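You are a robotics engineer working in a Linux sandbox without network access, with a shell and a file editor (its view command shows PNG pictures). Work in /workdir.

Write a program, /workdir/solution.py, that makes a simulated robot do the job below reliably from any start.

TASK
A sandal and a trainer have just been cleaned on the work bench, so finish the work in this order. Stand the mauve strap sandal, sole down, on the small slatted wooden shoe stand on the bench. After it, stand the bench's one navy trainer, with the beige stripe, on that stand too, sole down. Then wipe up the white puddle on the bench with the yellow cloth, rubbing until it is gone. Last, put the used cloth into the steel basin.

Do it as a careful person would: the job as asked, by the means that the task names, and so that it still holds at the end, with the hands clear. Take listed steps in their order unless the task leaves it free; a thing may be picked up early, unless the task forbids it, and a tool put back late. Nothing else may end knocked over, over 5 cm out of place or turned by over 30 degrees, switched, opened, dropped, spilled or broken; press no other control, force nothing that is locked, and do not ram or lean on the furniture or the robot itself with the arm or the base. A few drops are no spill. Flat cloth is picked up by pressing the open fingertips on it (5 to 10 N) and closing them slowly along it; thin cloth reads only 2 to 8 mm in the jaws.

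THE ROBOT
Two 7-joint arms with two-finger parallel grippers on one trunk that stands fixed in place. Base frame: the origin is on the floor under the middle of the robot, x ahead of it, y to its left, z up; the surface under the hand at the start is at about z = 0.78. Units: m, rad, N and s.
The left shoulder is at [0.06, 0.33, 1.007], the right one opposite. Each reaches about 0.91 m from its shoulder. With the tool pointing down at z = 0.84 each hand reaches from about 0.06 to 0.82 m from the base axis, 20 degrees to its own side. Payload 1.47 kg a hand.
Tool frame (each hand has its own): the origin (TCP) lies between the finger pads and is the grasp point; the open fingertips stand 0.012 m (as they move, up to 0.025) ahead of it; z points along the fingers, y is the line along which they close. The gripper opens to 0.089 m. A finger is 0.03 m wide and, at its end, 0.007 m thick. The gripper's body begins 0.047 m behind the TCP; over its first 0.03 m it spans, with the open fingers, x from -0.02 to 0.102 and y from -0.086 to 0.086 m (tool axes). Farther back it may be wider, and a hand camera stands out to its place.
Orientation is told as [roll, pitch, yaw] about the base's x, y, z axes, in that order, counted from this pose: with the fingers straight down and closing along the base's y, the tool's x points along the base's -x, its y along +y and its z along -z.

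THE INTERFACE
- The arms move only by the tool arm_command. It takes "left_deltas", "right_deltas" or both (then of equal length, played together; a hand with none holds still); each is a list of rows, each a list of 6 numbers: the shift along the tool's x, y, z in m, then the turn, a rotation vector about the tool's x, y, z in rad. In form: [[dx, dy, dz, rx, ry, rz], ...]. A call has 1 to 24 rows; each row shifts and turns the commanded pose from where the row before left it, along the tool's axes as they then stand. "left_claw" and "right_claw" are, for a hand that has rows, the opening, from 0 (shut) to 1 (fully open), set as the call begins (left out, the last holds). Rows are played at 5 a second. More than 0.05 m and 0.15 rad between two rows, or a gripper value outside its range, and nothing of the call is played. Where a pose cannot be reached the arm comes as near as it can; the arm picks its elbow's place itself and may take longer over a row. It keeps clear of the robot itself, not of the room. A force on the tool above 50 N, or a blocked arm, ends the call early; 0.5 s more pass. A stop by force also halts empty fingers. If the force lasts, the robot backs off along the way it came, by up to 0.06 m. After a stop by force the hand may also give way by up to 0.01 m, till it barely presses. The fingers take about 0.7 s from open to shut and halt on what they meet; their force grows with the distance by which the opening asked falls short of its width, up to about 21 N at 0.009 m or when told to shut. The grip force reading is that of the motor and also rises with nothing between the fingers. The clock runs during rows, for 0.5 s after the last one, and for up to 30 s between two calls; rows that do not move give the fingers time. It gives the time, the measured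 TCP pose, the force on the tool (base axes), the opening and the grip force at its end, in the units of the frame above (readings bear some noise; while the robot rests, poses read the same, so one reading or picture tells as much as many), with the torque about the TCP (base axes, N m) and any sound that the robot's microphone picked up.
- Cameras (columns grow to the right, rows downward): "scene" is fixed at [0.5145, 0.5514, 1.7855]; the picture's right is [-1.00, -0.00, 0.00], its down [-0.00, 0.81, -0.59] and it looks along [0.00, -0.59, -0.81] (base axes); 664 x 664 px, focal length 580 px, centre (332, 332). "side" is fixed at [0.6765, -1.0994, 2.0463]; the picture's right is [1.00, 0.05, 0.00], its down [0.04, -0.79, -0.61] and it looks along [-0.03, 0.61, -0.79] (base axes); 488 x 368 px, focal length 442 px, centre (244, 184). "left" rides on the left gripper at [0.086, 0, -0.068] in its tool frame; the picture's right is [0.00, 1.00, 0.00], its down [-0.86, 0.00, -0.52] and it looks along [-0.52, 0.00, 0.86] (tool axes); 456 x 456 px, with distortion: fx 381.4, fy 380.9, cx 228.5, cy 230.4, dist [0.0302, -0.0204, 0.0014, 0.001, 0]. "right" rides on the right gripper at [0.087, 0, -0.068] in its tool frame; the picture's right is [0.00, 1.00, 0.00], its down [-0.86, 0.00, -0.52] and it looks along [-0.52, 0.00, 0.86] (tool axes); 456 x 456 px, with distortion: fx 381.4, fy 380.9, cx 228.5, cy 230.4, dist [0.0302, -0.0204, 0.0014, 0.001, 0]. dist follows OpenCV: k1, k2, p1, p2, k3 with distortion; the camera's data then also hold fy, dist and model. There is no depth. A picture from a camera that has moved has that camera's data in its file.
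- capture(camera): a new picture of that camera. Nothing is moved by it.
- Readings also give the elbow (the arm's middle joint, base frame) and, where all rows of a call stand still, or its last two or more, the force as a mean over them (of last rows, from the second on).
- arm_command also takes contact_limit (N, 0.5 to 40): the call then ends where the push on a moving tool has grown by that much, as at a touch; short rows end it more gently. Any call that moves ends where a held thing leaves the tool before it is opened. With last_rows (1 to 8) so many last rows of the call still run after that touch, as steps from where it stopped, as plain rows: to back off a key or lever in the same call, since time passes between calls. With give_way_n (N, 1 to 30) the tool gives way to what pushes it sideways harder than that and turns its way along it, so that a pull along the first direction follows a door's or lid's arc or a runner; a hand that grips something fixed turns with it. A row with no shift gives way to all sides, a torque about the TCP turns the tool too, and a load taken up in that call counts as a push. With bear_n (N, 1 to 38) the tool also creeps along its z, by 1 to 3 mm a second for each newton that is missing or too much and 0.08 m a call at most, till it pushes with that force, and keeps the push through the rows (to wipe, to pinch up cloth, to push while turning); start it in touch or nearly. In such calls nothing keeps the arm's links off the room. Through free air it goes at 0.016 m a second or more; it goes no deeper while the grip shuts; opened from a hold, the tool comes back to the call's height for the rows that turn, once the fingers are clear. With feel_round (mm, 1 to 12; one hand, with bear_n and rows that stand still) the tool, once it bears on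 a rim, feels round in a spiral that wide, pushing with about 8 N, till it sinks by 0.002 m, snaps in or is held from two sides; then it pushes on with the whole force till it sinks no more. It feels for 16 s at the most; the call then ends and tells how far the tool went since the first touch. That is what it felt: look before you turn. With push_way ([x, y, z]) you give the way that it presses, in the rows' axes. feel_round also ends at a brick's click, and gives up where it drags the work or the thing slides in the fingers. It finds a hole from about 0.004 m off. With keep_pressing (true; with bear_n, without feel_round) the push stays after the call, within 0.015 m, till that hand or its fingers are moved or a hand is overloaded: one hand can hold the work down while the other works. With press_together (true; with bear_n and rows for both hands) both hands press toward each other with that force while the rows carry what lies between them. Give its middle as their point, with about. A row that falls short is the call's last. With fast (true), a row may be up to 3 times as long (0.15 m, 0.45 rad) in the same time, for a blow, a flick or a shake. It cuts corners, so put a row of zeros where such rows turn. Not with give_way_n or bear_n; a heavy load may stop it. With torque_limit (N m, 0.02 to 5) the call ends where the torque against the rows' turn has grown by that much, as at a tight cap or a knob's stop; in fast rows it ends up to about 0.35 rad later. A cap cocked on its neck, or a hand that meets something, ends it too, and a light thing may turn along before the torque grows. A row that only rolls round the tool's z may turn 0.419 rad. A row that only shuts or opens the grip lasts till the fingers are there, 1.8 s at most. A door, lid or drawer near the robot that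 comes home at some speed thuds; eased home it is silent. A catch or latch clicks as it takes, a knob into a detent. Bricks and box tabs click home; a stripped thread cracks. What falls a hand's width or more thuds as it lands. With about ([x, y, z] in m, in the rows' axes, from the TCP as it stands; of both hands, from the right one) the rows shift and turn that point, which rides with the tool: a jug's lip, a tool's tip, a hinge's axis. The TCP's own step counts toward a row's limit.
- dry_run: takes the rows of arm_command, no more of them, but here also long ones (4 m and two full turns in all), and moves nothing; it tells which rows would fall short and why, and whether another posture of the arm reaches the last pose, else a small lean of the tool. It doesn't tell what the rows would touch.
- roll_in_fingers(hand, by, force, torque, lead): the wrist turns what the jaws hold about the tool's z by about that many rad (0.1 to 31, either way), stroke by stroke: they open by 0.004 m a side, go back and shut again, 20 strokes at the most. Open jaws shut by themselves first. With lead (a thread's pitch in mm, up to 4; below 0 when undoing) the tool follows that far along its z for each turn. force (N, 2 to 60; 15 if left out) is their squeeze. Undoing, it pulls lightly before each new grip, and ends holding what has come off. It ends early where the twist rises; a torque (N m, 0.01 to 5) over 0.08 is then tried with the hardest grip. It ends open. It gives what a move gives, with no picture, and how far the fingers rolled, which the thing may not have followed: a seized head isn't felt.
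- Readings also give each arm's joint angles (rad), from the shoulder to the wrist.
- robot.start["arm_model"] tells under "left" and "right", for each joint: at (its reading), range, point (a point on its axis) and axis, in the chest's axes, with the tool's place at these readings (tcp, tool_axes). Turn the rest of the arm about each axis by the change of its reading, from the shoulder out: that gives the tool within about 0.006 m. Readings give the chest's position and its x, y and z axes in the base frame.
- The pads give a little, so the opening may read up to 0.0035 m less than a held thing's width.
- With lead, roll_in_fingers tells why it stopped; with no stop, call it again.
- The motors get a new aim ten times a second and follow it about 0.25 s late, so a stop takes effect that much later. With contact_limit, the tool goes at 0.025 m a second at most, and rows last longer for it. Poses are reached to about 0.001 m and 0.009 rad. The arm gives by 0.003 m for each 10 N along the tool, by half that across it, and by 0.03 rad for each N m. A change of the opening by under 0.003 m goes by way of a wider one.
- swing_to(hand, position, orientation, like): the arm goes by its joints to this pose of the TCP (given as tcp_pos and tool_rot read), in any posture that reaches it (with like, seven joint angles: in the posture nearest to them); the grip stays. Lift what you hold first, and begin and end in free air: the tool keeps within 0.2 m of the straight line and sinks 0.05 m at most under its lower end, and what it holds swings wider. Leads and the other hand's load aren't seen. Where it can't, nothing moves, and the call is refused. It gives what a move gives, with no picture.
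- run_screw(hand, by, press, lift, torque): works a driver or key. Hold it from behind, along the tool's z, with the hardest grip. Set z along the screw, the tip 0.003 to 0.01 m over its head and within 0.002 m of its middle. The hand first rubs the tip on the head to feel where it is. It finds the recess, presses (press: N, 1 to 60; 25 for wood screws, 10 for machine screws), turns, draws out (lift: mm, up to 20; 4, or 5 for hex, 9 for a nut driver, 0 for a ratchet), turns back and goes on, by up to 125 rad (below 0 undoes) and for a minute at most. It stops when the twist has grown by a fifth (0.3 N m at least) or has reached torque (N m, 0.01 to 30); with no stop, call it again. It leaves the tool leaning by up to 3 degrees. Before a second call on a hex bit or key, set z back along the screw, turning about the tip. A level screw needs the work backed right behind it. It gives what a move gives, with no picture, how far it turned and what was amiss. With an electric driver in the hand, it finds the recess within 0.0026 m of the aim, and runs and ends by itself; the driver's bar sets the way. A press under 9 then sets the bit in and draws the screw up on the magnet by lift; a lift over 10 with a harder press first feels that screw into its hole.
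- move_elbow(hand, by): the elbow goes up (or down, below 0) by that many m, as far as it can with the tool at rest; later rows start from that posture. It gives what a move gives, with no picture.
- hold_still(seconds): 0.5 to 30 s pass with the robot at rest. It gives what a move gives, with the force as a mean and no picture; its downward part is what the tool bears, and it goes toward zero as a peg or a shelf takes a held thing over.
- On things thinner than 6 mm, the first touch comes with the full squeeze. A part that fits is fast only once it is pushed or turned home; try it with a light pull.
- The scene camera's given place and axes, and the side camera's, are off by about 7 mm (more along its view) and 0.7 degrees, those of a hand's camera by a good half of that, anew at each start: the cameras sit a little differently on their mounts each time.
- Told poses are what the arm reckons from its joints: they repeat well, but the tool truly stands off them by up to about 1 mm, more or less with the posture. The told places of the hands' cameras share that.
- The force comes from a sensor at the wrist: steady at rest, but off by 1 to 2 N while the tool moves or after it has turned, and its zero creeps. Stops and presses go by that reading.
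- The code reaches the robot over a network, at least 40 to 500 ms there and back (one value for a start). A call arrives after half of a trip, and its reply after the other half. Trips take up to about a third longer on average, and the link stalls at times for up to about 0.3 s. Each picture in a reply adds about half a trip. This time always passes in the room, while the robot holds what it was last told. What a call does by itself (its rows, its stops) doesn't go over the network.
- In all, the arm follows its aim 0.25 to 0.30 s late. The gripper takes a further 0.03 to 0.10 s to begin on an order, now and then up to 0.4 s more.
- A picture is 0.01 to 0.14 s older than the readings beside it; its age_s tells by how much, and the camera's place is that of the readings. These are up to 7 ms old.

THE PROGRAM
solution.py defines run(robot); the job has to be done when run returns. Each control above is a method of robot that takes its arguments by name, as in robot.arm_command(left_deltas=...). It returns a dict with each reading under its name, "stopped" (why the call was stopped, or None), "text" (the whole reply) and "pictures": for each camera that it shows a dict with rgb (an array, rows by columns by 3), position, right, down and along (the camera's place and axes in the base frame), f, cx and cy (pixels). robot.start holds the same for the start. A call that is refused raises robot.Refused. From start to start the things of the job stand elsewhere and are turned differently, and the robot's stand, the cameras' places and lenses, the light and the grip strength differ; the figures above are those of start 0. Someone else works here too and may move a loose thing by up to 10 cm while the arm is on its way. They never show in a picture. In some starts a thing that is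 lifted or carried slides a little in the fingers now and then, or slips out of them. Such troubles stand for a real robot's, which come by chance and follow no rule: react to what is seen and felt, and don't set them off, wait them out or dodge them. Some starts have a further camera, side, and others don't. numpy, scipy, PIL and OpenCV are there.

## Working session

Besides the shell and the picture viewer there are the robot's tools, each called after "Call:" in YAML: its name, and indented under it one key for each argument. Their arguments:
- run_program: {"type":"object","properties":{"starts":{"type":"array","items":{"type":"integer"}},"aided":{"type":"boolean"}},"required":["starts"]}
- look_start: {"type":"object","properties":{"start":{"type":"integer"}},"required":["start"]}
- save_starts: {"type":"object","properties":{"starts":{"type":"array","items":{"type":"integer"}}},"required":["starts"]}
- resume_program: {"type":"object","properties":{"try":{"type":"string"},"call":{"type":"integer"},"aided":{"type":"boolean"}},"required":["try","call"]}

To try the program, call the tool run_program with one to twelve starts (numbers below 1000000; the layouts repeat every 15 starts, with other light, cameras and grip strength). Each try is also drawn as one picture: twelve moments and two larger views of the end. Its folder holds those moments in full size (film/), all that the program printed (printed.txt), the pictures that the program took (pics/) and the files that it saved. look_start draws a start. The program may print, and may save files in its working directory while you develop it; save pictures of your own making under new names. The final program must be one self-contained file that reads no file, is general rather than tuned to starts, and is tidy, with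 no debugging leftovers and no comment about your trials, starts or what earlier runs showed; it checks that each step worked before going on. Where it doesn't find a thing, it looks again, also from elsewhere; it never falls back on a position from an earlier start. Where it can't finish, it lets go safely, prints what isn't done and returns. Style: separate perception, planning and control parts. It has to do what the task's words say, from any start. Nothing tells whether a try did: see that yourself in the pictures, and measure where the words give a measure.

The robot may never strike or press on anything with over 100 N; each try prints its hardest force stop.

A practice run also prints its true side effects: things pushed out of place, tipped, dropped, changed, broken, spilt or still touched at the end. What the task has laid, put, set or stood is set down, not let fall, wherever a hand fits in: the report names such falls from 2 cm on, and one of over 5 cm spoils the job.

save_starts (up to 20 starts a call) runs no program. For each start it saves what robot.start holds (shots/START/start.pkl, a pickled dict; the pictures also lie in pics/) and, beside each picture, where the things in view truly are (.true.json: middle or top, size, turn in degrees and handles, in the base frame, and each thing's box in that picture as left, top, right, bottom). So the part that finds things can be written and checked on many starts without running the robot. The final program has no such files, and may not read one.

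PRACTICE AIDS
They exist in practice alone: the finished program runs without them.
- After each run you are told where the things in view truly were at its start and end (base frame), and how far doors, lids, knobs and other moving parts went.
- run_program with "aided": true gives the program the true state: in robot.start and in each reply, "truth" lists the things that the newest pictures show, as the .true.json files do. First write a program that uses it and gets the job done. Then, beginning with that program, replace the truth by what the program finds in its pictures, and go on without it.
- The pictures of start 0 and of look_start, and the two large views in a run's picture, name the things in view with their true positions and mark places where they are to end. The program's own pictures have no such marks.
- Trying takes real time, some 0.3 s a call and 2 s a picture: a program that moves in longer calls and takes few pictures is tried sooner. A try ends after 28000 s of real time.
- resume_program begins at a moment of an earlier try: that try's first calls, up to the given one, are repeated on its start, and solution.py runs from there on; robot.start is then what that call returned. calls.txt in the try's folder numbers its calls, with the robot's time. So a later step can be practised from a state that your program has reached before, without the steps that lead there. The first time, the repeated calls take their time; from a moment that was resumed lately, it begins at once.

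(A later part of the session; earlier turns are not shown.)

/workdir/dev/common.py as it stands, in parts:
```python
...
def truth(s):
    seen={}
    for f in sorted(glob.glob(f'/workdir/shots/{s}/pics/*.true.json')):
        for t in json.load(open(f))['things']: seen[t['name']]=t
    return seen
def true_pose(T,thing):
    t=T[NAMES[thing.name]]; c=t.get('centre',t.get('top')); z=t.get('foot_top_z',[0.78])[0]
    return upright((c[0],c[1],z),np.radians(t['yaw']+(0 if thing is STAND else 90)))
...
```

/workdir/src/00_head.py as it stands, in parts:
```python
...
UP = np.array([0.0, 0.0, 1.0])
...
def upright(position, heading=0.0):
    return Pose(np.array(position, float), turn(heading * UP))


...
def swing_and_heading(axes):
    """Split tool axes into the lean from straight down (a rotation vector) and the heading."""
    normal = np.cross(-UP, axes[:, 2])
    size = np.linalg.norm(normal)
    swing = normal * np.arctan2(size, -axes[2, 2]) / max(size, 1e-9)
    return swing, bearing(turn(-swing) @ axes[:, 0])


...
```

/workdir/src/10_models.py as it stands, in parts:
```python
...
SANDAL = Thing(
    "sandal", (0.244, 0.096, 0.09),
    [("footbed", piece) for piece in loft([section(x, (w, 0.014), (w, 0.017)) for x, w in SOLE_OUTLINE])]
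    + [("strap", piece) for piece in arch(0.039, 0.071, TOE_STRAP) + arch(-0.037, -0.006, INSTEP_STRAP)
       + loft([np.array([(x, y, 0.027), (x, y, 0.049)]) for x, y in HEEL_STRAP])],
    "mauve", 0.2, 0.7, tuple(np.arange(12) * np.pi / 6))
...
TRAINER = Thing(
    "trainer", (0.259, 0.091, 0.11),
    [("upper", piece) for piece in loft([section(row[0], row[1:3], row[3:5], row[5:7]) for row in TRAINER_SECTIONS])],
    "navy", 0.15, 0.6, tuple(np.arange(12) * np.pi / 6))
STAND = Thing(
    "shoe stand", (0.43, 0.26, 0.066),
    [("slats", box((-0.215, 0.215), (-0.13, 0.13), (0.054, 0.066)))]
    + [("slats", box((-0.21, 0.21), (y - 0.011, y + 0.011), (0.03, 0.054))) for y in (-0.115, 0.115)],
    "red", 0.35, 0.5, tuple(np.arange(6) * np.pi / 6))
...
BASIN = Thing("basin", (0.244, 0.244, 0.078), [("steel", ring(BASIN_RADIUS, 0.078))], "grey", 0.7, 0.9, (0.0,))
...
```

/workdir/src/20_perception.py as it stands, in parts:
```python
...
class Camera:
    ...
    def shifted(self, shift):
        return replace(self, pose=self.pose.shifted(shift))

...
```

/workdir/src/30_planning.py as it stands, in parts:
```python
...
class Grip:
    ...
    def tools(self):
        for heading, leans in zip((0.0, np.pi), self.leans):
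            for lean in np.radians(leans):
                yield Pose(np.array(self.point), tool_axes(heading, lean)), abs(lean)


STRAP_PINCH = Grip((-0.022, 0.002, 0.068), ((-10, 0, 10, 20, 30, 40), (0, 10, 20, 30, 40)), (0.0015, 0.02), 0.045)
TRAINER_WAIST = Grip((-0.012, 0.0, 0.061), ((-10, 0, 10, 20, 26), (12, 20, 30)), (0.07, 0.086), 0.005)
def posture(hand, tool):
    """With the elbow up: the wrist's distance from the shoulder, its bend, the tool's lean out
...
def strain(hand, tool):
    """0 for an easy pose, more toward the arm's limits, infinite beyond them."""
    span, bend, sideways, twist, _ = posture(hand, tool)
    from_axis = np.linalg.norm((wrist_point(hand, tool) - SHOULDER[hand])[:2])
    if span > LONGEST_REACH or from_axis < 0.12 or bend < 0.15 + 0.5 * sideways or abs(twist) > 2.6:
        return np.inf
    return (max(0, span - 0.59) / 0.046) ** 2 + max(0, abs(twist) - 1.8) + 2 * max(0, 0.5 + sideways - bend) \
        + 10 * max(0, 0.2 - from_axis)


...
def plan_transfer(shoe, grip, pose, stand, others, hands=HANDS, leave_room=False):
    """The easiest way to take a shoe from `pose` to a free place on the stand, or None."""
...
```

```bash
cd /workdir && cat src/50_job.py dev/debug_tail.py dev/build.sh dev/t_plan.py dev/common.py dev/mont.py
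```

```text
# ======================================================================== the job

ATTEMPTS = 6
GRIPS = {SANDAL.name: STRAP_PINCH, TRAINER.name: TRAINER_WAIST}
THINGS = {thing.name: thing for thing in (STAND, SANDAL, TRAINER, BASIN)}


def note(*words):
    pass


class Job:
    def __init__(self, robot):
        self.rig = Rig(robot)
        self.eyes = Eyes(robot, self.rig)
        self.poses = {}

    # ---- keeping track of the things

    @property
    def stand(self):
        return self.poses[STAND.name]

    def known(self, *left_out):
        return [(thing, self.poses[name]) for name, thing in THINGS.items()
                if name in self.poses and all(thing is not other for other in left_out)]

    def supports(self, thing):
        def support_at(spot):
            if thing.name not in GRIPS:
                return [BENCH_Z]
            outside = distance_to(STAND, self.stand, spot, True)
            return [BENCH_Z] * bool(outside > -0.06) + [BENCH_Z + STAND.size[2]] * bool(outside < 0.06)
        return support_at

    def use(self, hand):
        self.rig.park(HANDS[hand == "left"])

    def nearer_hand(self, point):
        return min(HANDS, key=lambda hand: np.linalg.norm(point - SHOULDER[hand]))

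    def look_down(self, hand, target, distance):
        pose = view_pose(hand, target, distance)
        if pose is not None:
            self.use(hand)
            self.rig.travel(hand, pose)
        return self.eyes.look(hand)

    def views_all_round(self):
        """Ever more views of the bench: fixed cameras, again with the arms aside, then the hands' cameras."""
        if any(np.linalg.norm(self.rig.aim[hand].p - park_pose(hand).p) > 0.02 for hand in HANDS):
            yield self.eyes.look("scene")
        for hand in HANDS:
            self.rig.park(hand)
        for name in self.eyes.fixed:
            yield self.eyes.look(name)
        for x, y in product((0.45, 0.75), (0.55, 0.2, -0.15, -0.5)):
            target = np.array([x, y, BENCH_Z])
            yield self.look_down(self.nearer_hand(target), target, 0.48)

    def find(self, name, detect):
        for view in self.views_all_round():
            found = detect(view)
            if found is not None:
                return found
        raise GiveUp(f"the {name} is nowhere to be seen")

    def sight(self, thing, view):
        """See a thing in a view, first where it last was, and remember its pose."""
        sighting = None
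        if thing.name in self.poses:
            sighting = judge(thing, fit(thing, self.poses[thing.name], [view]), view)
        if sighting is None or not is_sound(thing, sighting) or sighting.match < thing.good_match:
            sighting = search(thing, view, self.supports(thing))
        if sighting is not None:
            self.poses[thing.name] = sighting.pose
        note("sight", thing, sighting)
        return sighting

    def locate(self, thing):
        return self.find(thing.name, lambda view: self.sight(thing, view)).pose

    def inspect(self, thing, hand):
        """Measure a thing closely with a hand's camera."""
        pose = self.poses[thing.name]
        return self.sight(thing, self.look_down(hand, pose.p + 0.5 * thing.size[2] * UP, 0.13 + 0.8 * thing.size[0]))

    def survey(self):
        for hand in HANDS:
            self.rig.park(hand)
        self.locate(STAND)
        scene = self.eyes.look("scene")
        rough = self.sight(STAND, scene)
        close = self.inspect(STAND, "left")
        if rough is not None and close is not None and np.linalg.norm(close.pose.p - rough.pose.p) < 0.06:
            self.eyes.bias["scene"] = close.pose.p - rough.pose.p
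            scene.camera = scene.camera.shifted(self.eyes.bias["scene"])
        for thing in (SANDAL, TRAINER, BASIN):
            self.sight(thing, scene)

    def recheck(self, thing):
        """Notice with the scene camera if a large thing has been moved; tells whether it has."""
        view, before = self.eyes.look("scene"), self.poses[thing.name]
        now = fit(thing, before, [view], 0.032, 0.001)
        moved = np.abs(footprint(thing, now) - footprint(thing, before)).max() > 0.035 \
            and is_sound(thing, judge(thing, now, view))
        note("recheck", thing, judge(thing, now, view), moved)
        if moved:
            self.poses[thing.name] = now
        return moved

    # ---- the shoes

    def plan_shoe(self, shoe, hands):
        return plan_transfer(shoe, GRIPS[shoe.name], self.poses[shoe.name], self.stand, self.known(shoe, STAND),
                             hands, leave_room=shoe is SANDAL)

    def hover_over(self, shoe):
        """Bring a hand just over the shoe and confirm that it is still there. Gives the plan, or None."""
        self.locate(shoe)
        plan = self.plan_shoe(shoe, HANDS)
        hand = plan.hand if plan else self.nearer_hand(self.poses[shoe.name].p)
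        if self.inspect(shoe, hand) is None:
            return None
        plan = self.plan_shoe(shoe, (hand,)) or self.plan_shoe(shoe, HANDS)
        note("plan", plan)
        if plan is None:
            return None
        self.use(plan.hand)
        expected = self.poses[shoe.name]
        if self.rig.travel(plan.hand, (expected @ plan.hold).shifted(HOVER * UP)) != DONE:
            return None
        view = self.eyes.look(plan.hand)
        sighting = judge(shoe, fit(shoe, expected, [view], 0.008), view)
        note("hover", shoe, sighting)
        if sighting.match < shoe.good_match or np.abs(footprint(shoe, sighting.pose) - footprint(shoe, expected)).max() > 0.012:
            return None
        self.poses[shoe.name] = sighting.pose
        return plan

    def holds(self, hand, grip):
        return grip.widths[0] < self.rig.width(hand) < grip.widths[1]

    def pick_up(self, shoe, plan):
        rig, hand, grip, pose = self.rig, plan.hand, GRIPS[shoe.name], self.poses[shoe.name]
        pick = pose @ plan.hold
        rig.move(hand, pick.shifted((HOVER - 0.02) * UP), step=0.02)
        if rig.move(hand, pick, step=0.01, contact_limit=5) != DONE:
            return False
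        rig.grip(hand, 0.0)
        if not self.holds(hand, grip):
            return False
        freed = pick.shifted(way_out(shoe, pose, self.stand) + 0.008 * UP)
        return rig.move(hand, freed, freed.shifted(0.03 * UP), step=0.012) == DONE and self.holds(hand, grip)

    def carry_and_set_down(self, shoe, plan):
        rig, hand, grip = self.rig, plan.hand, GRIPS[shoe.name]
        for _ in range(3):
            here, place = rig.aim[hand], self.stand @ plan.slot @ plan.hold
            height = carry_height(shoe, grip, here, place, hand, plan.hold, self.known(shoe))
            outcome = rig.move(hand, here.at_height(height), place.at_height(height),
                               place.shifted((grip.sag + 0.015) * UP), step=0.025)
            if outcome != DONE or not self.holds(hand, grip):
                return False
            if not self.recheck(STAND):
                break
        outcome = rig.move(hand, place.shifted(-0.004 * UP), step=0.01, contact_limit=5)
        self.poses[shoe.name] = self.stand @ plan.slot
        return outcome in (DONE, TOUCHED) and self.holds(hand, grip)

    def let_go(self, hand, lower=False):
        """Open the hand and rise; with `lower`, first set down whatever it holds where it is."""
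        rig = self.rig
        if lower and 0.0015 < rig.width(hand) < FULL_OPENING - 0.002:
            rig.move(hand, rig.aim[hand].at_height(BENCH_Z + 0.05), step=0.01, contact_limit=5)
        rig.grip(hand, 1.0)
        if rig.aim[hand].p[2] < TRAVEL_Z:
            rig.move(hand, rig.aim[hand].at_height(TRAVEL_Z), step=0.025)

    def shelve(self, shoe):
        for _ in range(ATTEMPTS):
            plan = self.hover_over(shoe)
            if plan is None:
                continue
            set_down = self.pick_up(shoe, plan) and self.carry_and_set_down(shoe, plan)
            note("set down", set_down)
            self.let_go(plan.hand, lower=not set_down)
            if set_down:
                sighting = self.inspect(shoe, plan.hand)
                if sighting is not None and stands_on(self.stand, sighting.pose):
                    return
        raise GiveUp(f"the {shoe.name} could not be stood on the stand")

    # ---- the cloth

    def occupied(self, point):
        return clearance(point, self.known(), True) < 0.01

    def choose_wiping_hand(self, cloth, puddle):
        def cost(hand):
            return plan_press(hand, [cloth.heart], FULL_OPENING, self.known(), 0.2, True)[0] \
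                + plan_press(hand, puddle.outline[::25], 0.0, self.known(), 0.15)[0] + plan_drop(hand, self.poses[BASIN.name])[0]
        return min(HANDS, key=cost)

    def pick_cloth(self, hand):
        rig = self.rig
        for _ in range(ATTEMPTS):
            cloth = self.find("cloth", find_cloth)
            cloth = find_cloth(self.look_down(hand, cloth.heart, 0.32))
            if cloth is None:
                continue
            spot = np.array([*cloth.heart[:2], BENCH_Z])
            cost, axes = plan_press(hand, [spot], FULL_OPENING, self.known(), 0.2, True)
            note("cloth", cloth.heart, cloth.area, cost)
            pick = Pose(spot - fingertip_length(FULL_OPENING) * axes[:, 2], axes)
            if not np.isfinite(cost) or rig.travel(hand, pick.shifted(0.1 * UP)) != DONE:
                continue
            cloth = find_cloth(self.eyes.look(hand))
            if cloth is None or np.linalg.norm((cloth.heart - spot)[:2]) > 0.03:
                continue
            rig.move(hand, pick.shifted(0.05 * UP), step=0.02)
            rig.move(hand, pick.shifted(-0.005 * UP), step=0.01, contact_limit=4)
            rig.grip(hand, 0.0, bear_n=5)
            if rig.move(hand, rig.aim[hand].shifted(0.16 * UP), step=0.025) == DONE and rig.width(hand) > 0.0015:
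                return
            self.let_go(hand)
        raise GiveUp("the cloth could not be picked up")

    def rub(self, hand, outline, margin, crosswise):
        rig = self.rig
        strokes = wiping_strokes(outline, margin, crosswise, self.stand, self.known())
        cost, axes = plan_press(hand, strokes, 0.0, self.known(), 0.15)
        note("rub", cost, len(strokes))
        back = -fingertip_length(0.0) * axes[:, 2]
        first = Pose(outline.mean(axis=0) + back, axes)
        rig.move(hand, first.shifted(0.15 * UP), first.shifted(0.04 * UP), step=0.03)
        rig.move(hand, first.shifted(-0.005 * UP), step=0.01, contact_limit=4)
        rig.press_along(hand, list(strokes + back) + [first.p], 7, 0.02)
        rig.move(hand, rig.aim[hand].shifted(0.2 * UP), step=0.03)

    def wipe(self):
        puddle = self.find("puddle", lambda view: find_puddle(view, self.occupied))
        self.locate(BASIN)
        hand = self.choose_wiping_hand(self.find("cloth", find_cloth), puddle)
        self.inspect(BASIN, hand)
        puddle = find_puddle(self.look_down(hand, puddle.heart, 0.32), self.occupied) or puddle
        note("puddle", hand, puddle.heart, puddle.area)
        self.pick_cloth(hand)
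        for index in range(3):
            self.rub(hand, puddle.outline, -0.015 + 0.015 * index, index % 2)
            self.rig.move(hand, self.rig.aim[hand].shifted(np.array([-0.06, -0.2, 0])))
            self.eyes.look("scene")
        return hand

    def put_away(self, hand):
        rig = self.rig
        cost, high, low = plan_drop(hand, self.poses[BASIN.name])
        note("drop", cost, low.p)
        here = rig.aim[hand]
        rig.move(hand, *[Pose(point, here.R) for point in detour(here.p, high.p, self.stand)], high, step=0.03)
        self.recheck(BASIN)
        rig.move(hand, low, step=0.015, contact_limit=6)
        rig.grip(hand, 0.6)
        rig.move(hand, high, step=0.025)
        rig.grip(hand, 1.0)
        self.inspect(BASIN, hand)
        self.look_down(hand, np.array([self.stand.p[0] - 0.22, self.stand.p[1], BENCH_Z]), 0.3)
        rig.park(hand)


def run(robot):
    job = Job(robot)
    try:
        job.survey()
        job.shelve(SANDAL)
        job.shelve(TRAINER)
        job.put_away(job.wipe())
    except GiveUp as reason:
        print("Not done:", reason)

# ---- DEV ONLY
import pickle as _pk, traceback as _tb
_LOG = {'pics': [], 'truth': None, 'rig': None}
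_NAMES={'sandal':'mauve sandal','trainer':'navy trainer','shoe stand':'slatted shoe stand','basin':'steel basin'}
def _fmt(w, thing=None):
    if isinstance(w, Thing): return w.name
    if isinstance(w, Sighting):
        s = f'{np.round(w.pose.p,3)} {np.degrees(w.pose.heading):.0f}deg m{w.match:.2f} k{w.mark:.2f} a{w.apart:.2f} s{w.seen:.2f}'
        t = {x['name']: x for x in _LOG['truth'] or []}.get(_NAMES[thing.name]) if thing else None
        if t:
            c = t.get('centre', t.get('top')); tp = upright((c[0], c[1], t.get('foot_top_z', [0.78])[0]), np.radians(t['yaw'] + (0 if thing is STAND else 90)))
            s += f" ERR {np.round(tp.into(w.pose.p)*1000)} {np.degrees(wrap(w.pose.heading-tp.heading)):.0f} tilt {t.get('tilt')}"
        return s
    if isinstance(w, Transfer):
        sw, hd = swing_and_heading(w.hold.R)
        return f'{w.hand} hold hd {np.degrees(hd):.0f} lean {np.round(np.degrees(sw[1]))} slot {np.round(w.slot.p,3)} {np.degrees(w.slot.heading):.0f} cost {w.cost:.2f}'
    if isinstance(w, np.ndarray): return str(np.round(w, 3))
    if isinstance(w, float): return f'{w:.4f}'
    return str(w)
def note(*words):
    th = next((w for w in words if isinstance(w, Thing)), None)
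    print(f"[{_LOG['t']:.0f}]", *[_fmt(w, th) for w in words])
class _Spy:
    def __init__(s, r): s._r = r; s.start = r.start; s.Refused = r.Refused; _LOG['truth'] = r.start.get('truth'); _LOG['t'] = 0; s.last = r.start
    def __getattr__(s, n):
        f = getattr(s._r, n)
        def g(**k):
            o = f(**k)
            if o.get('truth'): _LOG['truth'] = o['truth']
            if 'time' in o: _LOG['t'] = o['time']; s.last = o
            if n == 'capture':
                p = dict(o['pictures'][k['camera']]); p['cam'] = k['camera']; p['truth'] = o.get('truth')
                p['state'] = {a: v for a, v in s.last.items() if a not in ('pictures', 'arm_model', 'truth', 'text')}
                _LOG['pics'].append(p); print(f"   pic {len(_LOG['pics'])-1} {k['camera']}")
            else:
                h = k.get('hand') or ('left' if 'left_deltas' in k else 'right')
                odd = [f'{a}: {v}' for a, v in o.items() if 'reach' in a or 'short' in a]
                opts = {a: v for a, v in k.items() if 'deltas' not in a and a != 'push_way'}
                if 'time' in o: print(f"      {o['time']:.0f} {n[:4]} {h[0]} {opts or ''} p{o[h+'_tcp_pos']} w{o[h+'_gripper_width']} F{o[h+'_contact_force']} q{o[h+'_joint angles']}", ('STOP ' + o['stopped'][:90]) if o['stopped'] else '', odd or '')
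            return o
        return g
_run = run
def run(robot):
    try: _run(_Spy(robot))
    except Exception: print('CRASH', _tb.format_exc())
    _pk.dump(_LOG['pics'], open('pics.pkl', 'wb'))
#!/bin/bash
cd /workdir; cat src/*.py dev/debug_tail.py $1 > solution.py; python3 -m py_compile solution.py
from common import *
for s in range(15):
    T=truth(s); st=true_pose(T,STAND); sa=true_pose(T,SANDAL); tr=true_pose(T,TRAINER); ba=true_pose(T,BASIN); t0=time.time()
    f=lambda w: 'None' if w is None else f'{w.hand[0]} hd{np.degrees(swing_and_heading(w.hold.R)[1]):4.0f} ln{np.degrees(swing_and_heading(w.hold.R)[0][1]):4.0f} slot {np.round(w.slot.p[:2],3)} {np.degrees(w.slot.heading):.0f} c{w.cost:.1f}'
    a=plan_transfer(SANDAL,STRAP_PINCH,sa,st,[(TRAINER,tr),(BASIN,ba)],leave_room=True)
    b=plan_transfer(TRAINER,TRAINER_WAIST,tr,st,[(SANDAL,st@a.slot),(BASIN,ba)])
    ob=[(SANDAL,st@a.slot),(TRAINER,st@b.slot),(BASIN,ba),(STAND,st)]
    c=np.array(T['yellow cloth']['centre']); c[2]=BENCH_Z; pud=ring(0.05,0)+st.p+[-0.222,0.01,0]
    w=wiping_strokes(pud,0.015,0,st,ob); g=lambda r:f'{r[0]:.1f} {np.degrees(np.linalg.norm(swing_and_heading(r[1])[0])):.0f} {np.degrees(swing_and_heading(r[1])[1]):.0f}'
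    d=plan_drop('right',ba)
    print(s,f(a),'|',f(b),'|',g(plan_press('right',[c],FULL_OPENING,ob,0.2,True)),'|',g(plan_press('right',w,0,ob,0.15)),'|',g((d[0],d[2].R)),np.round(d[2].p-ba.p,3),f'{time.time()-t0:.1f}s')
import sys, pickle, json, glob, time
sys.path.insert(0,'/workdir/dev')
_src=''.join(open(f).read() for f in sorted(glob.glob('/workdir/src/*.py')))
exec(compile(_src,'solution','exec'))
from mont import mont
NAMES={'sandal':'mauve sandal','trainer':'navy trainer','shoe stand':'slatted shoe stand','basin':'steel basin'}
def truth(s):
    seen={}
    for f in sorted(glob.glob(f'/workdir/shots/{s}/pics/*.true.json')):
        for t in json.load(open(f))['things']: seen[t['name']]=t
    return seen
def true_pose(T,thing):
    t=T[NAMES[thing.name]]; c=t.get('centre',t.get('top')); z=t.get('foot_top_z',[0.78])[0]
    return upright((c[0],c[1],z),np.radians(t['yaw']+(0 if thing is STAND else 90)))
def toolpose(st,h): return Pose(np.array(st[h+'_tcp_pos']),Rotation.from_euler('xyz',st[h+'_tool_rot']).as_matrix()@np.diag([-1.,1,-1]))
def pieces_of(st,cam):
    out=[]
    for h in HANDS:
        T=toolpose(st,h); out+=[T.out(p) for p in finger_pieces(st[h+'_gripper_width'])]
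        if cam!=h:
            out+=[T.out(p) for p in GRIPPER_BODY]
            j=[SHOULDER[h]-0.3*UP,SHOULDER[h],np.array(st[h+'_elbow']),wrist_point(h,T),T.out([0,0,-0.25])]
            cube=box(*[(-0.06,0.06)]*3)
            if cam not in HANDS: out+=[np.vstack([a+cube,b+cube]) for a,b in zip(j,j[1:])]
    return out
def overlay(rgb,view,thing,pose,col=(0,255,0)):
    w,m=view.silhouette(thing,pose)
    for k in m.values():
        cs,_=cv2.findContours(k.astype(np.uint8),cv2.RETR_LIST,cv2.CHAIN_APPROX_NONE,offset=(w[1].start,w[0].start)); cv2.drawContours(rgb,cs,-1,col,1)
    return rgb
import sys, pickle
from PIL import Image
def mont(ims, out, cols=3, size=None):
    ims=[Image.fromarray(i) if not isinstance(i,Image.Image) else i for i in ims]
    w,h = size or ims[0].size
    rows=(len(ims)+cols-1)//cols
    m=Image.new('RGB',(w*cols,h*rows))
    for k,i in enumerate(ims): m.paste(i.resize((w,h),Image.LANCZOS) if i.size!=(w,h) else i,((k%cols)*w,(k//cols)*h))
    m.save(out)
if __name__=='__main__':
    P=pickle.load(open(sys.argv[1],'rb'))
    idx=eval(sys.argv[2]); cols=int(sys.argv[3]) if len(sys.argv)>3 else 3
    sz=int(sys.argv[4]) if len(sys.argv)>4 else 456
    mont([P[i]['rgb'] for i in idx],'view/m.png',cols,(sz,sz))
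```

```bash
cd /workdir/dev && cat > t_plan2.py <<'E'
from common import *
for s in range(15):
    T=truth(s); st=true_pose(T,STAND); sa=true_pose(T,SANDAL); tr=true_pose(T,TRAINER); ba=true_pose(T,BASIN)
    print(s,'stand',np.round(st.p[:2],3),round(np.degrees(st.heading)),'sandal',np.round(sa.p[:2],3),round(np.degrees(sa.heading)),'tr',np.round(tr.p[:2],3),round(np.degrees(tr.heading)))
    f=lambda w: 'None' if w is None else f'{w.hand[0]} hd{np.degrees(swing_and_heading(w.hold.R)[1]):4.0f} ln{np.degrees(swing_and_heading(w.hold.R)[0][1]):4.0f} slot {np.round(w.slot.p[:2],3)} {np.degrees(w.slot.heading):.0f} c{w.cost:.1f}'
    a=plan_transfer(SANDAL,STRAP_PINCH,sa,st,[(TRAINER,tr),(BASIN,ba)],leave_room=True)
    print('    ',f(a), '|', f(plan_transfer(TRAINER,TRAINER_WAIST,tr,st,[(SANDAL,st@a.slot),(BASIN,ba)])) if a else '')
E
python3 t_plan2.py
```

```text
0 stand [ 0.657 -0.025] -90 sandal [0.595 0.291] 168 tr [0.4  0.16] 0
     l hd 180 ln  10 slot [-0.14  0.  ] -90 c1.7 | r hd   0 ln  -0 slot [0.105 0.   ] 90 c1.9
1 stand [0.607 0.225] -90 sandal [0.461 0.556] 171 tr [0.35 0.41] 0
     l hd 180 ln  -0 slot [-0.14  0.  ] -90 c1.6 | l hd   0 ln  -0 slot [0.035 0.   ] 90 c1.8
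2 stand [ 0.707 -0.175] -90 sandal [0.597 0.295] -167 tr [0.45 0.01] 0
     None | 
3 stand [ 0.657 -0.125] -90 sandal [0.561 0.224] -179 tr [0.4  0.06] 0
     l hd 180 ln  10 slot [-0.14  0.  ] -90 c2.5 | r hd   0 ln  -0 slot [0.035 0.   ] 90 c1.8
4 stand [ 0.757 -0.025] -90 sandal [0.591 0.305] 178 tr [0.5  0.16] 0
     l hd 180 ln  20 slot [-0.14  -0.018] -90 c3.5 | r hd  -0 ln -20 slot [0.105 0.   ] 90 c2.5
5 stand [ 0.857 -0.025] -90 sandal [0.768 0.291] -171 tr [0.6  0.16] 0
     None | 
6 stand [0.607 0.225] -90 sandal [0.467 0.627] -63 tr [0.35 0.41] 0
     l hd 180 ln  -0 slot [-0.14  0.  ] -90 c1.9 | l hd   0 ln  -0 slot [0.035 0.   ] 90 c1.8
7 stand [ 0.707 -0.175] -90 sandal [0.616 0.184] -9 tr [0.45 0.01] 0
     l hd  -0 ln -20 slot [-0.14  0.  ] 90 c2.8 | r hd   0 ln -10 slot [0.035 0.   ] 90 c2.1
8 stand [0.857 0.075] -90 sandal [0.75  0.442] 142 tr [0.6  0.26] 0
     None | 
9 stand [0.707 0.225] -90 sandal [0.54  0.629] 147 tr [0.45 0.41] 0
     l hd 180 ln  10 slot [-0.14  0.  ] -90 c2.1 | l hd   0 ln -10 slot [0.035 0.   ] 90 c2.1
10 stand [ 0.657 -0.025] -90 sandal [0.52  0.435] 14 tr [0.4  0.16] 0
     l hd   0 ln  -0 slot [-0.14  0.  ] 90 c1.7 | r hd   0 ln  -0 slot [0.105 0.   ] 90 c1.9
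11 stand [ 0.707 -0.075] -90 sandal [0.598 0.314] 35 tr [0.45 0.11] 0
     l hd   0 ln -10 slot [-0.14  0.  ] 90 c1.9 | r hd   0 ln -10 slot [0.035 0.   ] 90 c2.0
12 stand [0.607 0.225] -90 sandal [0.644 0.631] -90 tr [0.35 0.41] 0
     l hd 180 ln  20 slot [-0.14  0.  ] -90 c2.3 | l hd   0 ln  -0 slot [0.035 0.   ] 90 c1.8
13 stand [0.607 0.125] -90 sandal [0.453 0.509] -117 tr [0.35 0.31] 0
     l hd 180 ln  -0 slot [-0.14  0.  ] -90 c1.6 | l hd   0 ln  -0 slot [0.035 0.   ] 90 c1.7
14 stand [ 0.707 -0.075] -90 sandal [0.629 0.378] 16 tr [0.45 0.11] 0
     l hd   0 ln -10 slot [-0.14  0.  ] 90 c2.0 | r hd   0 ln -10 slot [0.035 0.   ] 90 c2.0
```

```bash
cd /workdir/dev && cat > t_plan3.py <<'E'
from common import *
for s in (2,5,8):
    T=truth(s); st=true_pose(T,STAND); sa=true_pose(T,SANDAL); tr=true_pose(T,TRAINER); ba=true_pose(T,BASIN)
    print(s)
    for hold,lean in STRAP_PINCH.tools():
        pick=sa@hold
        P=lambda t: np.round(posture('left',t)[:4],3)
        for across in (0,-0.018,0.018):
          for sk in (-0.15,0,0.15):
            slot=st@upright((-0.12,across,0.066),-np.pi/2+sk)
            if hold.R[0,0]>0 or lean<0.3 or across>0: continue
            print(round(np.degrees(lean)),across,sk,'pick',P(pick),P(pick.shifted(0.145*UP)),'place',P(slot@hold),P((slot@hold).shifted(0.08*UP)))
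E
python3 t_plan3.py
```

```text
2
20 0 -0.15 pick [0.41  0.346 0.11  0.326] [0.451 0.74  0.11  0.326] place [0.635 1.017 0.139 0.418] [0.654 1.331 0.139 0.418]
20 0 0 pick [0.41  0.346 0.11  0.326] [0.451 0.74  0.11  0.326] place [0.639 1.078 0.188 0.578] [0.659 1.358 0.188 0.578]
20 0 0.15 pick [0.41  0.346 0.11  0.326] [0.451 0.74  0.11  0.326] place [0.645 1.171 0.232 0.738] [0.664 1.392 0.232 0.738]
20 -0.018 -0.15 pick [0.41  0.346 0.11  0.326] [0.451 0.74  0.11  0.326] place [0.62  0.941 0.144 0.432] [0.64  1.185 0.144 0.432]
20 -0.018 0 pick [0.41  0.346 0.11  0.326] [0.451 0.74  0.11  0.326] place [0.624 0.992 0.192 0.592] [0.644 1.259 0.192 0.592]
20 -0.018 0.15 pick [0.41  0.346 0.11  0.326] [0.451 0.74  0.11  0.326] place [0.63  1.061 0.236 0.752] [0.65  1.402 0.236 0.752]
30 0 -0.15 pick [0.376 0.063 0.169 0.343] [0.41  0.475 0.169 0.343] place [0.6   0.653 0.212 0.434] [0.616 0.849 0.212 0.434]
30 0 0 pick [0.376 0.063 0.169 0.343] [0.41  0.475 0.169 0.343] place [0.606 0.722 0.286 0.601] [0.624 0.925 0.286 0.601]
30 0 0.15 pick [0.376 0.063 0.169 0.343] [0.41  0.475 0.169 0.343] place [0.615 0.815 0.354 0.767] [0.633 1.031 0.354 0.767]
30 -0.018 -0.15 pick [0.376 0.063 0.169 0.343] [0.41  0.475 0.169 0.343] place [0.585 0.61  0.219 0.449] [0.602 0.801 0.219 0.449]
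30 -0.018 0 pick [0.376 0.063 0.169 0.343] [0.41  0.475 0.169 0.343] place [0.592 0.677 0.293 0.616] [0.61  0.873 0.293 0.616]
30 -0.018 0.15 pick [0.376 0.063 0.169 0.343] [0.41  0.475 0.169 0.343] place [0.601 0.767 0.36  0.783] [0.619 0.969 0.36  0.783]
40 0 -0.15 pick [ 0.349 -0.233  0.224  0.353] [0.373 0.199 0.224 0.353] place [0.57  0.342 0.28  0.444] [0.583 0.519 0.28  0.444]
40 0 0 pick [ 0.349 -0.233  0.224  0.353] [0.373 0.199 0.224 0.353] place [0.579 0.426 0.382 0.618] [0.593 0.605 0.382 0.618]
40 0 0.15 pick [ 0.349 -0.233  0.224  0.353] [0.373 0.199 0.224 0.353] place [0.59  0.539 0.475 0.792] [0.605 0.722 0.475 0.792]
40 -0.018 -0.15 pick [ 0.349 -0.233  0.224  0.353] [0.373 0.199 0.224 0.353] place [0.555 0.309 0.29  0.46 ] [0.569 0.487 0.29  0.46 ]
40 -0.018 0 pick [ 0.349 -0.233  0.224  0.353] [0.373 0.199 0.224 0.353] place [0.564 0.393 0.391 0.635] [0.579 0.573 0.391 0.635]
40 -0.018 0.15 pick [ 0.349 -0.233  0.224  0.353] [0.373 0.199 0.224 0.353] place [0.576 0.506 0.484 0.809] [0.591 0.688 0.484 0.809]
5
20 0 -0.15 pick [0.579 0.662 0.079 0.232] [0.608 1.004 0.079 0.232] place [0.707 1.164 0.051 0.148] [0.724 1.273 0.051 0.148]
20 0 0 pick [0.579 0.662 0.079 0.232] [0.608 1.004 0.079 0.232] place [0.709 1.177 0.104 0.308] [0.726 1.286 0.104 0.308]
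20 0 0.15 pick [0.579 0.662 0.079 0.232] [0.608 1.004 0.079 0.232] place [0.713 1.198 0.155 0.468] [0.73  1.306 0.155 0.468]
20 -0.018 -0.15 pick [0.579 0.662 0.079 0.232] [0.608 1.004 0.079 0.232] place [0.69  1.168 0.053 0.155] [0.708 1.28  0.053 0.155]
20 -0.018 0 pick [0.579 0.662 0.079 0.232] [0.608 1.004 0.079 0.232] place [0.692 1.181 0.106 0.315] [0.71  1.293 0.106 0.315]
20 -0.018 0.15 pick [0.579 0.662 0.079 0.232] [0.608 1.004 0.079 0.232] place [0.696 1.203 0.157 0.475] [0.714 1.314 0.157 0.475]
30 0 -0.15 pick [0.545 0.348 0.119 0.241] [0.568 0.669 0.119 0.241] place [0.67  0.955 0.076 0.153] [0.685 1.071 0.076 0.153]
30 0 0 pick [0.545 0.348 0.119 0.241] [0.568 0.669 0.119 0.241] place [0.673 0.974 0.157 0.319] [0.688 1.09  0.157 0.319]
30 0 0.15 pick [0.545 0.348 0.119 0.241] [0.568 0.669 0.119 0.241] place [0.679 1.007 0.235 0.484] [0.694 1.121 0.235 0.484]
30 -0.018 -0.15 pick [0.545 0.348 0.119 0.241] [0.568 0.669 0.119 0.241] place [0.653 0.959 0.08  0.161] [0.668 1.078 0.08  0.161]
30 -0.018 0 pick [0.545 0.348 0.119 0.241] [0.568 0.669 0.119 0.241] place [0.656 0.979 0.161 0.326] [0.672 1.097 0.161 0.326]
30 -0.018 0.15 pick [0.545 0.348 0.119 0.241] [0.568 0.669 0.119 0.241] place [0.662 1.012 0.238 0.492] [0.677 1.13  0.238 0.492]
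40 0 -0.15 pick [0.517 0.047 0.157 0.246] [0.533 0.358 0.157 0.246] place [0.639 0.572 0.1   0.156] [0.65  0.855 0.1   0.156]
40 0 0 pick [0.517 0.047 0.157 0.246] [0.533 0.358 0.157 0.246] place [0.643 0.635 0.207 0.325] [0.655 0.88  0.207 0.325]
40 0 0.15 pick [0.517 0.047 0.157 0.246] [0.533 0.358 0.157 0.246] place [0.65  0.8   0.311 0.496] [0.662 0.921 0.311 0.496]
40 -0.018 -0.15 pick [0.517 0.047 0.157 0.246] [0.533 0.358 0.157 0.246] place [0.622 0.47  0.105 0.163] [0.633 0.659 0.105 0.163]
40 -0.018 0 pick [0.517 0.047 0.157 0.246] [0.533 0.358 0.157 0.246] place [0.626 0.518 0.212 0.333] [0.638 0.717 0.212 0.333]
40 -0.018 0.15 pick [0.517 0.047 0.157 0.246] [0.533 0.358 0.157 0.246] place [0.633 0.603 0.316 0.504] [0.645 0.833 0.316 0.504]
8
20 0 -0.15 pick [ 0.585  0.811  0.268 -0.884] [ 0.617  1.165  0.268 -0.884] place [0.684 1.165 0.007 0.022] [0.702 1.278 0.007 0.022]
20 0 0 pick [ 0.585  0.811  0.268 -0.884] [ 0.617  1.165  0.268 -0.884] place [0.685 1.171 0.062 0.182] [0.703 1.284 0.062 0.182]
20 0 0.15 pick [ 0.585  0.811  0.268 -0.884] [ 0.617  1.165  0.268 -0.884] place [0.688 1.186 0.115 0.342] [0.705 1.298 0.115 0.342]
20 -0.018 -0.15 pick [ 0.585  0.811  0.268 -0.884] [ 0.617  1.165  0.268 -0.884] place [0.666 1.17  0.009 0.026] [0.685 1.285 0.009 0.026]
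20 -0.018 0 pick [ 0.585  0.811  0.268 -0.884] [ 0.617  1.165  0.268 -0.884] place [0.668 1.176 0.063 0.186] [0.686 1.291 0.063 0.186]
20 -0.018 0.15 pick [ 0.585  0.811  0.268 -0.884] [ 0.617  1.165  0.268 -0.884] place [0.67  1.191 0.116 0.347] [0.688 1.305 0.116 0.347]
30 0 -0.15 pick [ 0.561  0.595  0.41  -0.923] [ 0.588  0.925  0.41  -0.923] place [0.646 0.873 0.011 0.022] [0.661 1.074 0.011 0.022]
30 0 0 pick [ 0.561  0.595  0.41  -0.923] [ 0.588  0.925  0.41  -0.923] place [0.648 0.916 0.094 0.188] [0.663 1.082 0.094 0.188]
30 0 0.15 pick [ 0.561  0.595  0.41  -0.923] [ 0.588  0.925  0.41  -0.923] place [0.652 0.984 0.174 0.354] [0.667 1.104 0.174 0.354]
30 -0.018 -0.15 pick [ 0.561  0.595  0.41  -0.923] [ 0.588  0.925  0.41  -0.923] place [0.629 0.728 0.013 0.027] [0.644 0.971 0.013 0.027]
30 -0.018 0 pick [ 0.561  0.595  0.41  -0.923] [ 0.588  0.925  0.41  -0.923] place [0.631 0.747 0.096 0.193] [0.646 1.004 0.096 0.193]
30 -0.018 0.15 pick [ 0.561  0.595  0.41  -0.923] [ 0.588  0.925  0.41  -0.923] place [0.634 0.795 0.177 0.359] [0.65  1.111 0.177 0.359]
40 0 -0.15 pick [ 0.542  0.384  0.554 -0.958] [ 0.563  0.699  0.554 -0.958] place [0.615 0.431 0.015 0.023] [0.627 0.613 0.015 0.023]
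40 0 0 pick [ 0.542  0.384  0.554 -0.958] [ 0.563  0.699  0.554 -0.958] place [0.617 0.451 0.123 0.192] [0.629 0.636 0.123 0.192]
40 0 0.15 pick [ 0.542  0.384  0.554 -0.958] [ 0.563  0.699  0.554 -0.958] place [0.622 0.502 0.229 0.362] [0.634 0.695 0.229 0.362]
40 -0.018 -0.15 pick [ 0.542  0.384  0.554 -0.958] [ 0.563  0.699  0.554 -0.958] place [0.598 0.363 0.017 0.027] [0.609 0.538 0.017 0.027]
40 -0.018 0 pick [ 0.542  0.384  0.554 -0.958] [ 0.563  0.699  0.554 -0.958] place [0.6   0.382 0.126 0.196] [0.611 0.559 0.126 0.196]
40 -0.018 0.15 pick [ 0.542  0.384  0.554 -0.958] [ 0.563  0.699  0.554 -0.958] place [0.604 0.43  0.233 0.367] [0.617 0.611 0.233 0.367]
```

```bash
cd /workdir/dev && python3 -c "
import pickle,numpy as np
s=pickle.load(open('../shots/0/start.pkl','rb'))
m=s['arm_model']['left']
for k,v in m.items(): print(k,np.round(v,3).tolist() if not isinstance(v,str) else v)
"; cat lib.py | head -80; ls ../runs; grep -o 'q\[.*\]' ../runs/004*/printed.txt | head -40
```

```text
at [0.829, -0.312, -0.192, 1.774, -0.059, 1.674, -2.502]
range [[-3.054, 3.054], [-2.025, 2.059], [-3.054, 3.054], [-0.052, 3.159], [-3.054, 3.054], [-1.658, 3.107], [-3.054, 3.054]]
point [[0.06, 0.33, 0.0], [0.06, 0.33, 0.0], [-0.001, 0.396, 0.279], [0.04, 0.367, 0.295], [0.31, 0.172, 0.407], [0.31, 0.172, 0.407], [0.37, 0.126, 0.31]]
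axis [[0.0, 0.0, -1.0], [0.737, 0.676, 0.0], [0.207, -0.226, -0.952], [0.601, 0.797, -0.058], [-0.798, 0.594, -0.103], [0.597, 0.802, 0.0], [-0.0, 0.0, 1.0]]
import numpy as np, pickle, time
from scipy.spatial.transform import Rotation as Rot
R0 = np.diag([-1., 1., -1.])
def rpy2R(rpy): return Rot.from_euler('xyz', rpy).as_matrix() @ R0
def R2rpy(R): return Rot.from_matrix(R @ R0).as_euler('xyz')
def tool(yaw=0., pitch=0., roll=0.): return rpy2R([roll, pitch, yaw])
class B:
    def __init__(s, robot):
        s.r = robot; s.last = robot.start; s.pics = []
    def pose(s, h): return np.array(s.last[h+'_tcp_pos']), rpy2R(s.last[h+'_tool_rot'])
    def rows(s, p0, Ra, p1, Rb, step=0.045, turn=0.14):
        rv = Rot.from_matrix(Ra.T @ Rb).as_rotvec()
        n = int(max(1, np.ceil(np.linalg.norm(p1-p0)/step), np.ceil(np.linalg.norm(rv)/turn)))
        out = []; R = Ra
        for i in range(n):
            out.append(list(R.T @ (p1-p0)/n) + list(rv/n)); R = R @ Rot.from_rotvec(rv/n).as_matrix()
        return [[float(x) for x in r] for r in out]
    def cmd(s, h, rows, claw=None, **kw):
        for i in range(0, len(rows), 24):
            a = {h+'_deltas': rows[i:i+24]}
            if claw is not None: a[h+'_claw'] = claw
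            s.last = s.r.arm_command(**a, **kw)
            if s.last['stopped']: print('STOPPED', s.last['stopped']); break
        return s.last
    def go(s, h, p, R=None, claw=None, step=0.045, turn=0.14, **kw):
        p0, Ra = s.pose(h)
        return s.cmd(h, s.rows(p0, Ra, np.array(p, float), Ra if R is None else R, step, turn), claw, **kw)
    def grip(s, h, claw, n=1): return s.cmd(h, [[0]*6]*n, claw)
    def snap(s, cam, tag=''):
        o = s.r.capture(camera=cam); p = dict(o['pictures'][cam]); p['tag'] = tag; p['cam'] = cam; p['truth'] = o.get('truth')
        p['state'] = {k: v for k, v in s.last.items() if k not in ('pictures', 'arm_model', 'truth')}
        s.pics.append(p); return p
    def show(s, h, tag=''):
        l = s.last
        print(tag, 't', l['time'], 'p', l[h+'_tcp_pos'], 'rot', l[h+'_tool_rot'], 'F', l[h+'_contact_force'], 'T', l[h+'_wrist_torque'], 'w', l[h+'_gripper_width'], 'gf', l[h+'_gripper_force'], 'stop', l['stopped'])
    def save(s): pickle.dump(s.pics, open('pics.pkl', 'wb'))
def things(o):
    t = o['truth']
    if isinstance(t, dict): t = t.get('things', t)
    return {x['name']: x for x in t}
def look_pose(target, dist, yaw, elev):
    """tool pose whose camera looks at target from dist, heading yaw, elev below horizon"""
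    R = tool(yaw, pitch=(elev - np.radians(58.8)))
    along = R @ np.array([-0.518, 0, 0.855])
    c = np.array(target) - dist*along
    return c - R @ np.array([0.086, 0, -0.068]), R
SH = {'left': np.array([0.06, 0.33, 1.007]), 'right': np.array([0.06, -0.33, 1.007])}
def Rz(a): return Rot.from_rotvec([0, 0, a]).as_matrix()
def wrap(a): return (a + np.pi) % (2*np.pi) - np.pi
def orient(head, lean=0., lean_dir=None):
    """tool x points along heading `head`; fingers lean toward lean_dir"""
    d = head if lean_dir is None else lean_dir
    return Rot.from_rotvec(lean*np.array([np.sin(d), -np.cos(d), 0])).as_matrix() @ Rz(head) @ np.diag([1., -1, -1])
def split(R):
    z = R[:, 2]; ax = np.cross([0, 0, -1.], z); s = np.linalg.norm(ax)
    sw = ax/s*np.arctan2(s, -z[2]) if s > 1e-9 else np.zeros(3)
    x = Rot.from_rotvec(-sw).as_matrix() @ R[:, 0]
    return sw, np.arctan2(x[1], x[0])
def azim(h, p): return np.arctan2(p[1]-SH[h][1], p[0]-SH[h][0])
def mv(b, h, p, R=None, claw=None, step=0.04, turn=0.13, **kw):
    p0, Ra = b.pose(h); p = np.array(p, float); R = Ra if R is None else R
    s0, h0 = split(Ra); s1, h1 = split(R)
    a0, a1 = azim(h, p0), azim(h, p)
    h0 = a0 + wrap(h0-a0); h1 = a1 + wrap(h1-a1)
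    n = int(max(1, np.ceil(np.linalg.norm(p-p0)/step), np.ceil((abs(h1-h0)+np.linalg.norm(s1-s0))/turn)))
    rows = []; Rp = Ra
    for i in range(1, n+1):
        t = i/n; Rn = Rot.from_rotvec(s0+(s1-s0)*t).as_matrix() @ orient(h0+(h1-h0)*t)
        rows.append([float(v) for v in np.r_[Rp.T @ (p-p0)/n, Rot.from_matrix(Rp.T @ Rn).as_rotvec()]]); Rp = Rn
    o = b.cmd(h, rows, claw, **kw)
    for k in o:
        if 'reach' in k or 'short' in k: print('!!', k, o[k])
    return o
def obj(o, name):
    t = things(o)[name]; c = np.array(t['centre']); return np.array([c[0], c[1], t['foot_top_z'][0]]), np.radians(t['yaw']+90)
def rep(o, *names):
    T = things(o)
    for n in names:
        if n in T: t = T[n]; print('    ', n, t.get('centre'), t.get('yaw'), 'tilt', t.get('tilt'), t.get('foot_top_z', t.get('top_z')), t.get('lies_open', ''))
002_start0
003_start0
004_start0Traceback (most recent call last):
  File "<string>", line 5, in <module>
    for k,v in m.items(): print(k,np.round(v,3).tolist() if not isinstance(v,str) else v)
                                  ~~~~~~~~^^^^^
    return _wrapfunc(a, 'round', decimals=decimals, out=out)
    return _wrapit(obj, method, *args, **kwds)
    result = getattr(arr, method)(*args, **kwds)
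numpy._core._exceptions._UFuncOutputCastingError: Cannot cast ufunc 'multiply' output from dtype('float64') to dtype('bool') with casting rule 'same_kind'
```

```bash
cd /workdir && python3 - <<'E'
import re
p='src/30_planning.py'; s=open(p).read()
s=s.replace("bend < 0.15 + 0.5 * sideways or","bend < -0.1 or")
open(p,'w').write(s)
E
cd dev; python3 t_plan.py; ./build.sh
```

```text
0 l hd 180 ln  10 slot [-0.14  0.  ] -90 c1.7 | r hd   0 ln  -0 slot [0.105 0.   ] 90 c1.9 | 0.1 0 53 | 0.8 8 86 | 0.7 20 -15 [-0.007  0.002  0.045] 1.0s
1 l hd 180 ln  -0 slot [-0.14  0.  ] -90 c1.6 | l hd   0 ln  -0 slot [0.035 0.   ] 90 c1.8 | 0.1 0 52 | 1.3 16 91 | 0.7 20 6 [-0.007 -0.001  0.045] 1.0s
2 l hd 180 ln  30 slot [-0.14  0.  ] -90 c4.5 | r hd   0 ln -10 slot [0.035 0.   ] 90 c2.1 | 0.1 0 -59 | 1.0 8 82 | 1.5 30 -20 [-0.009  0.003  0.047] 0.8s
3 l hd 180 ln  10 slot [-0.14  0.  ] -90 c2.5 | r hd   0 ln  -0 slot [0.035 0.   ] 90 c1.8 | 0.1 0 54 | 0.9 8 91 | 0.0 0 -21 [0.   0.   0.04] 1.0s
4 l hd 180 ln  20 slot [-0.14  -0.018] -90 c3.5 | r hd  -0 ln -20 slot [0.105 0.   ] 90 c2.5 | 0.1 0 63 | 1.1 8 109 | 0.0 0 -7 [0.   0.   0.04] 0.8sTraceback (most recent call last):
  File "/workdir/dev/t_plan.py", line 6, in <module>
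    b=plan_transfer(TRAINER,TRAINER_WAIST,tr,st,[(SANDAL,st@a.slot),(BASIN,ba)])
                                                            ^^^^^^
AttributeError: 'NoneType' object has no attribute 'slot'
```

```bash
cd /workdir/dev && python3 - <<'E'
from common import *
for s in range(15):
    T=truth(s); st=true_pose(T,STAND)
    print(s, np.round(st.p[:2],3))
    for n,t in T.items():
        c=t.get('centre',t.get('top'))
        if c is None: continue
        if n in ('slatted shoe stand','navy trainer','yellow cloth'): continue
        print('     %-28s'%n, np.round(np.array(c[:2])-st.p[:2],3), np.round(c[2],3), t.get('size'), t.get('yaw')) if s in (0,2,5,6,12) else None
E
```

```text
0 [ 0.657 -0.025]
     mauve sandal                 [-0.062  0.316] 0.798 [0.09, 0.244, 0.036] 78.0
     steel basin                  [ 0.083 -0.484] 0.819 [0.248, 0.242, 0.078] -119.0
     sandal toe strap             [-0.116  0.327] 0.814 None None
     sandal instep strap          [-0.042  0.304] 0.843 None None
1 [0.607 0.225]
2 [ 0.707 -0.175]
     mauve sandal                 [-0.11  0.47] 0.798 [0.09, 0.244, 0.036] 103.0
     steel basin                  [ 0.072 -0.41 ] 0.819 [0.248, 0.242, 0.078] 28.0
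     sandal toe strap             [-0.164  0.458] 0.814 None None
3 [ 0.657 -0.125]
4 [ 0.757 -0.025]
5 [ 0.857 -0.025]
     mauve sandal                 [-0.089  0.316] 0.798 [0.09, 0.244, 0.036] 99.0
     steel basin                  [-0.143 -0.382] 0.819 [0.248, 0.242, 0.078] 179.0
     black school shoe            [-0.035  0.726] 0.823 [0.088, 0.244, 0.086] -87.0
6 [0.607 0.225]
     mauve sandal                 [-0.14   0.402] 0.798 [0.09, 0.244, 0.036] -153.0
     steel basin                  [ 0.186 -0.395] 0.819 [0.248, 0.242, 0.078] 92.0
     crumb of dried mud           [-0.151 -0.622] 0.787 [0.026, 0.019, 0.013] 30.0
7 [ 0.707 -0.175]
8 [0.857 0.075]
9 [0.707 0.225]
10 [ 0.657 -0.025]
11 [ 0.707 -0.075]
12 [0.607 0.225]
     mauve sandal                 [0.037 0.406] 0.798 [0.09, 0.244, 0.036] 180.0
     steel basin                  [ 0.086 -0.48 ] 0.819 [0.248, 0.242, 0.078] 54.0
13 [0.607 0.125]
14 [ 0.707 -0.075]
```

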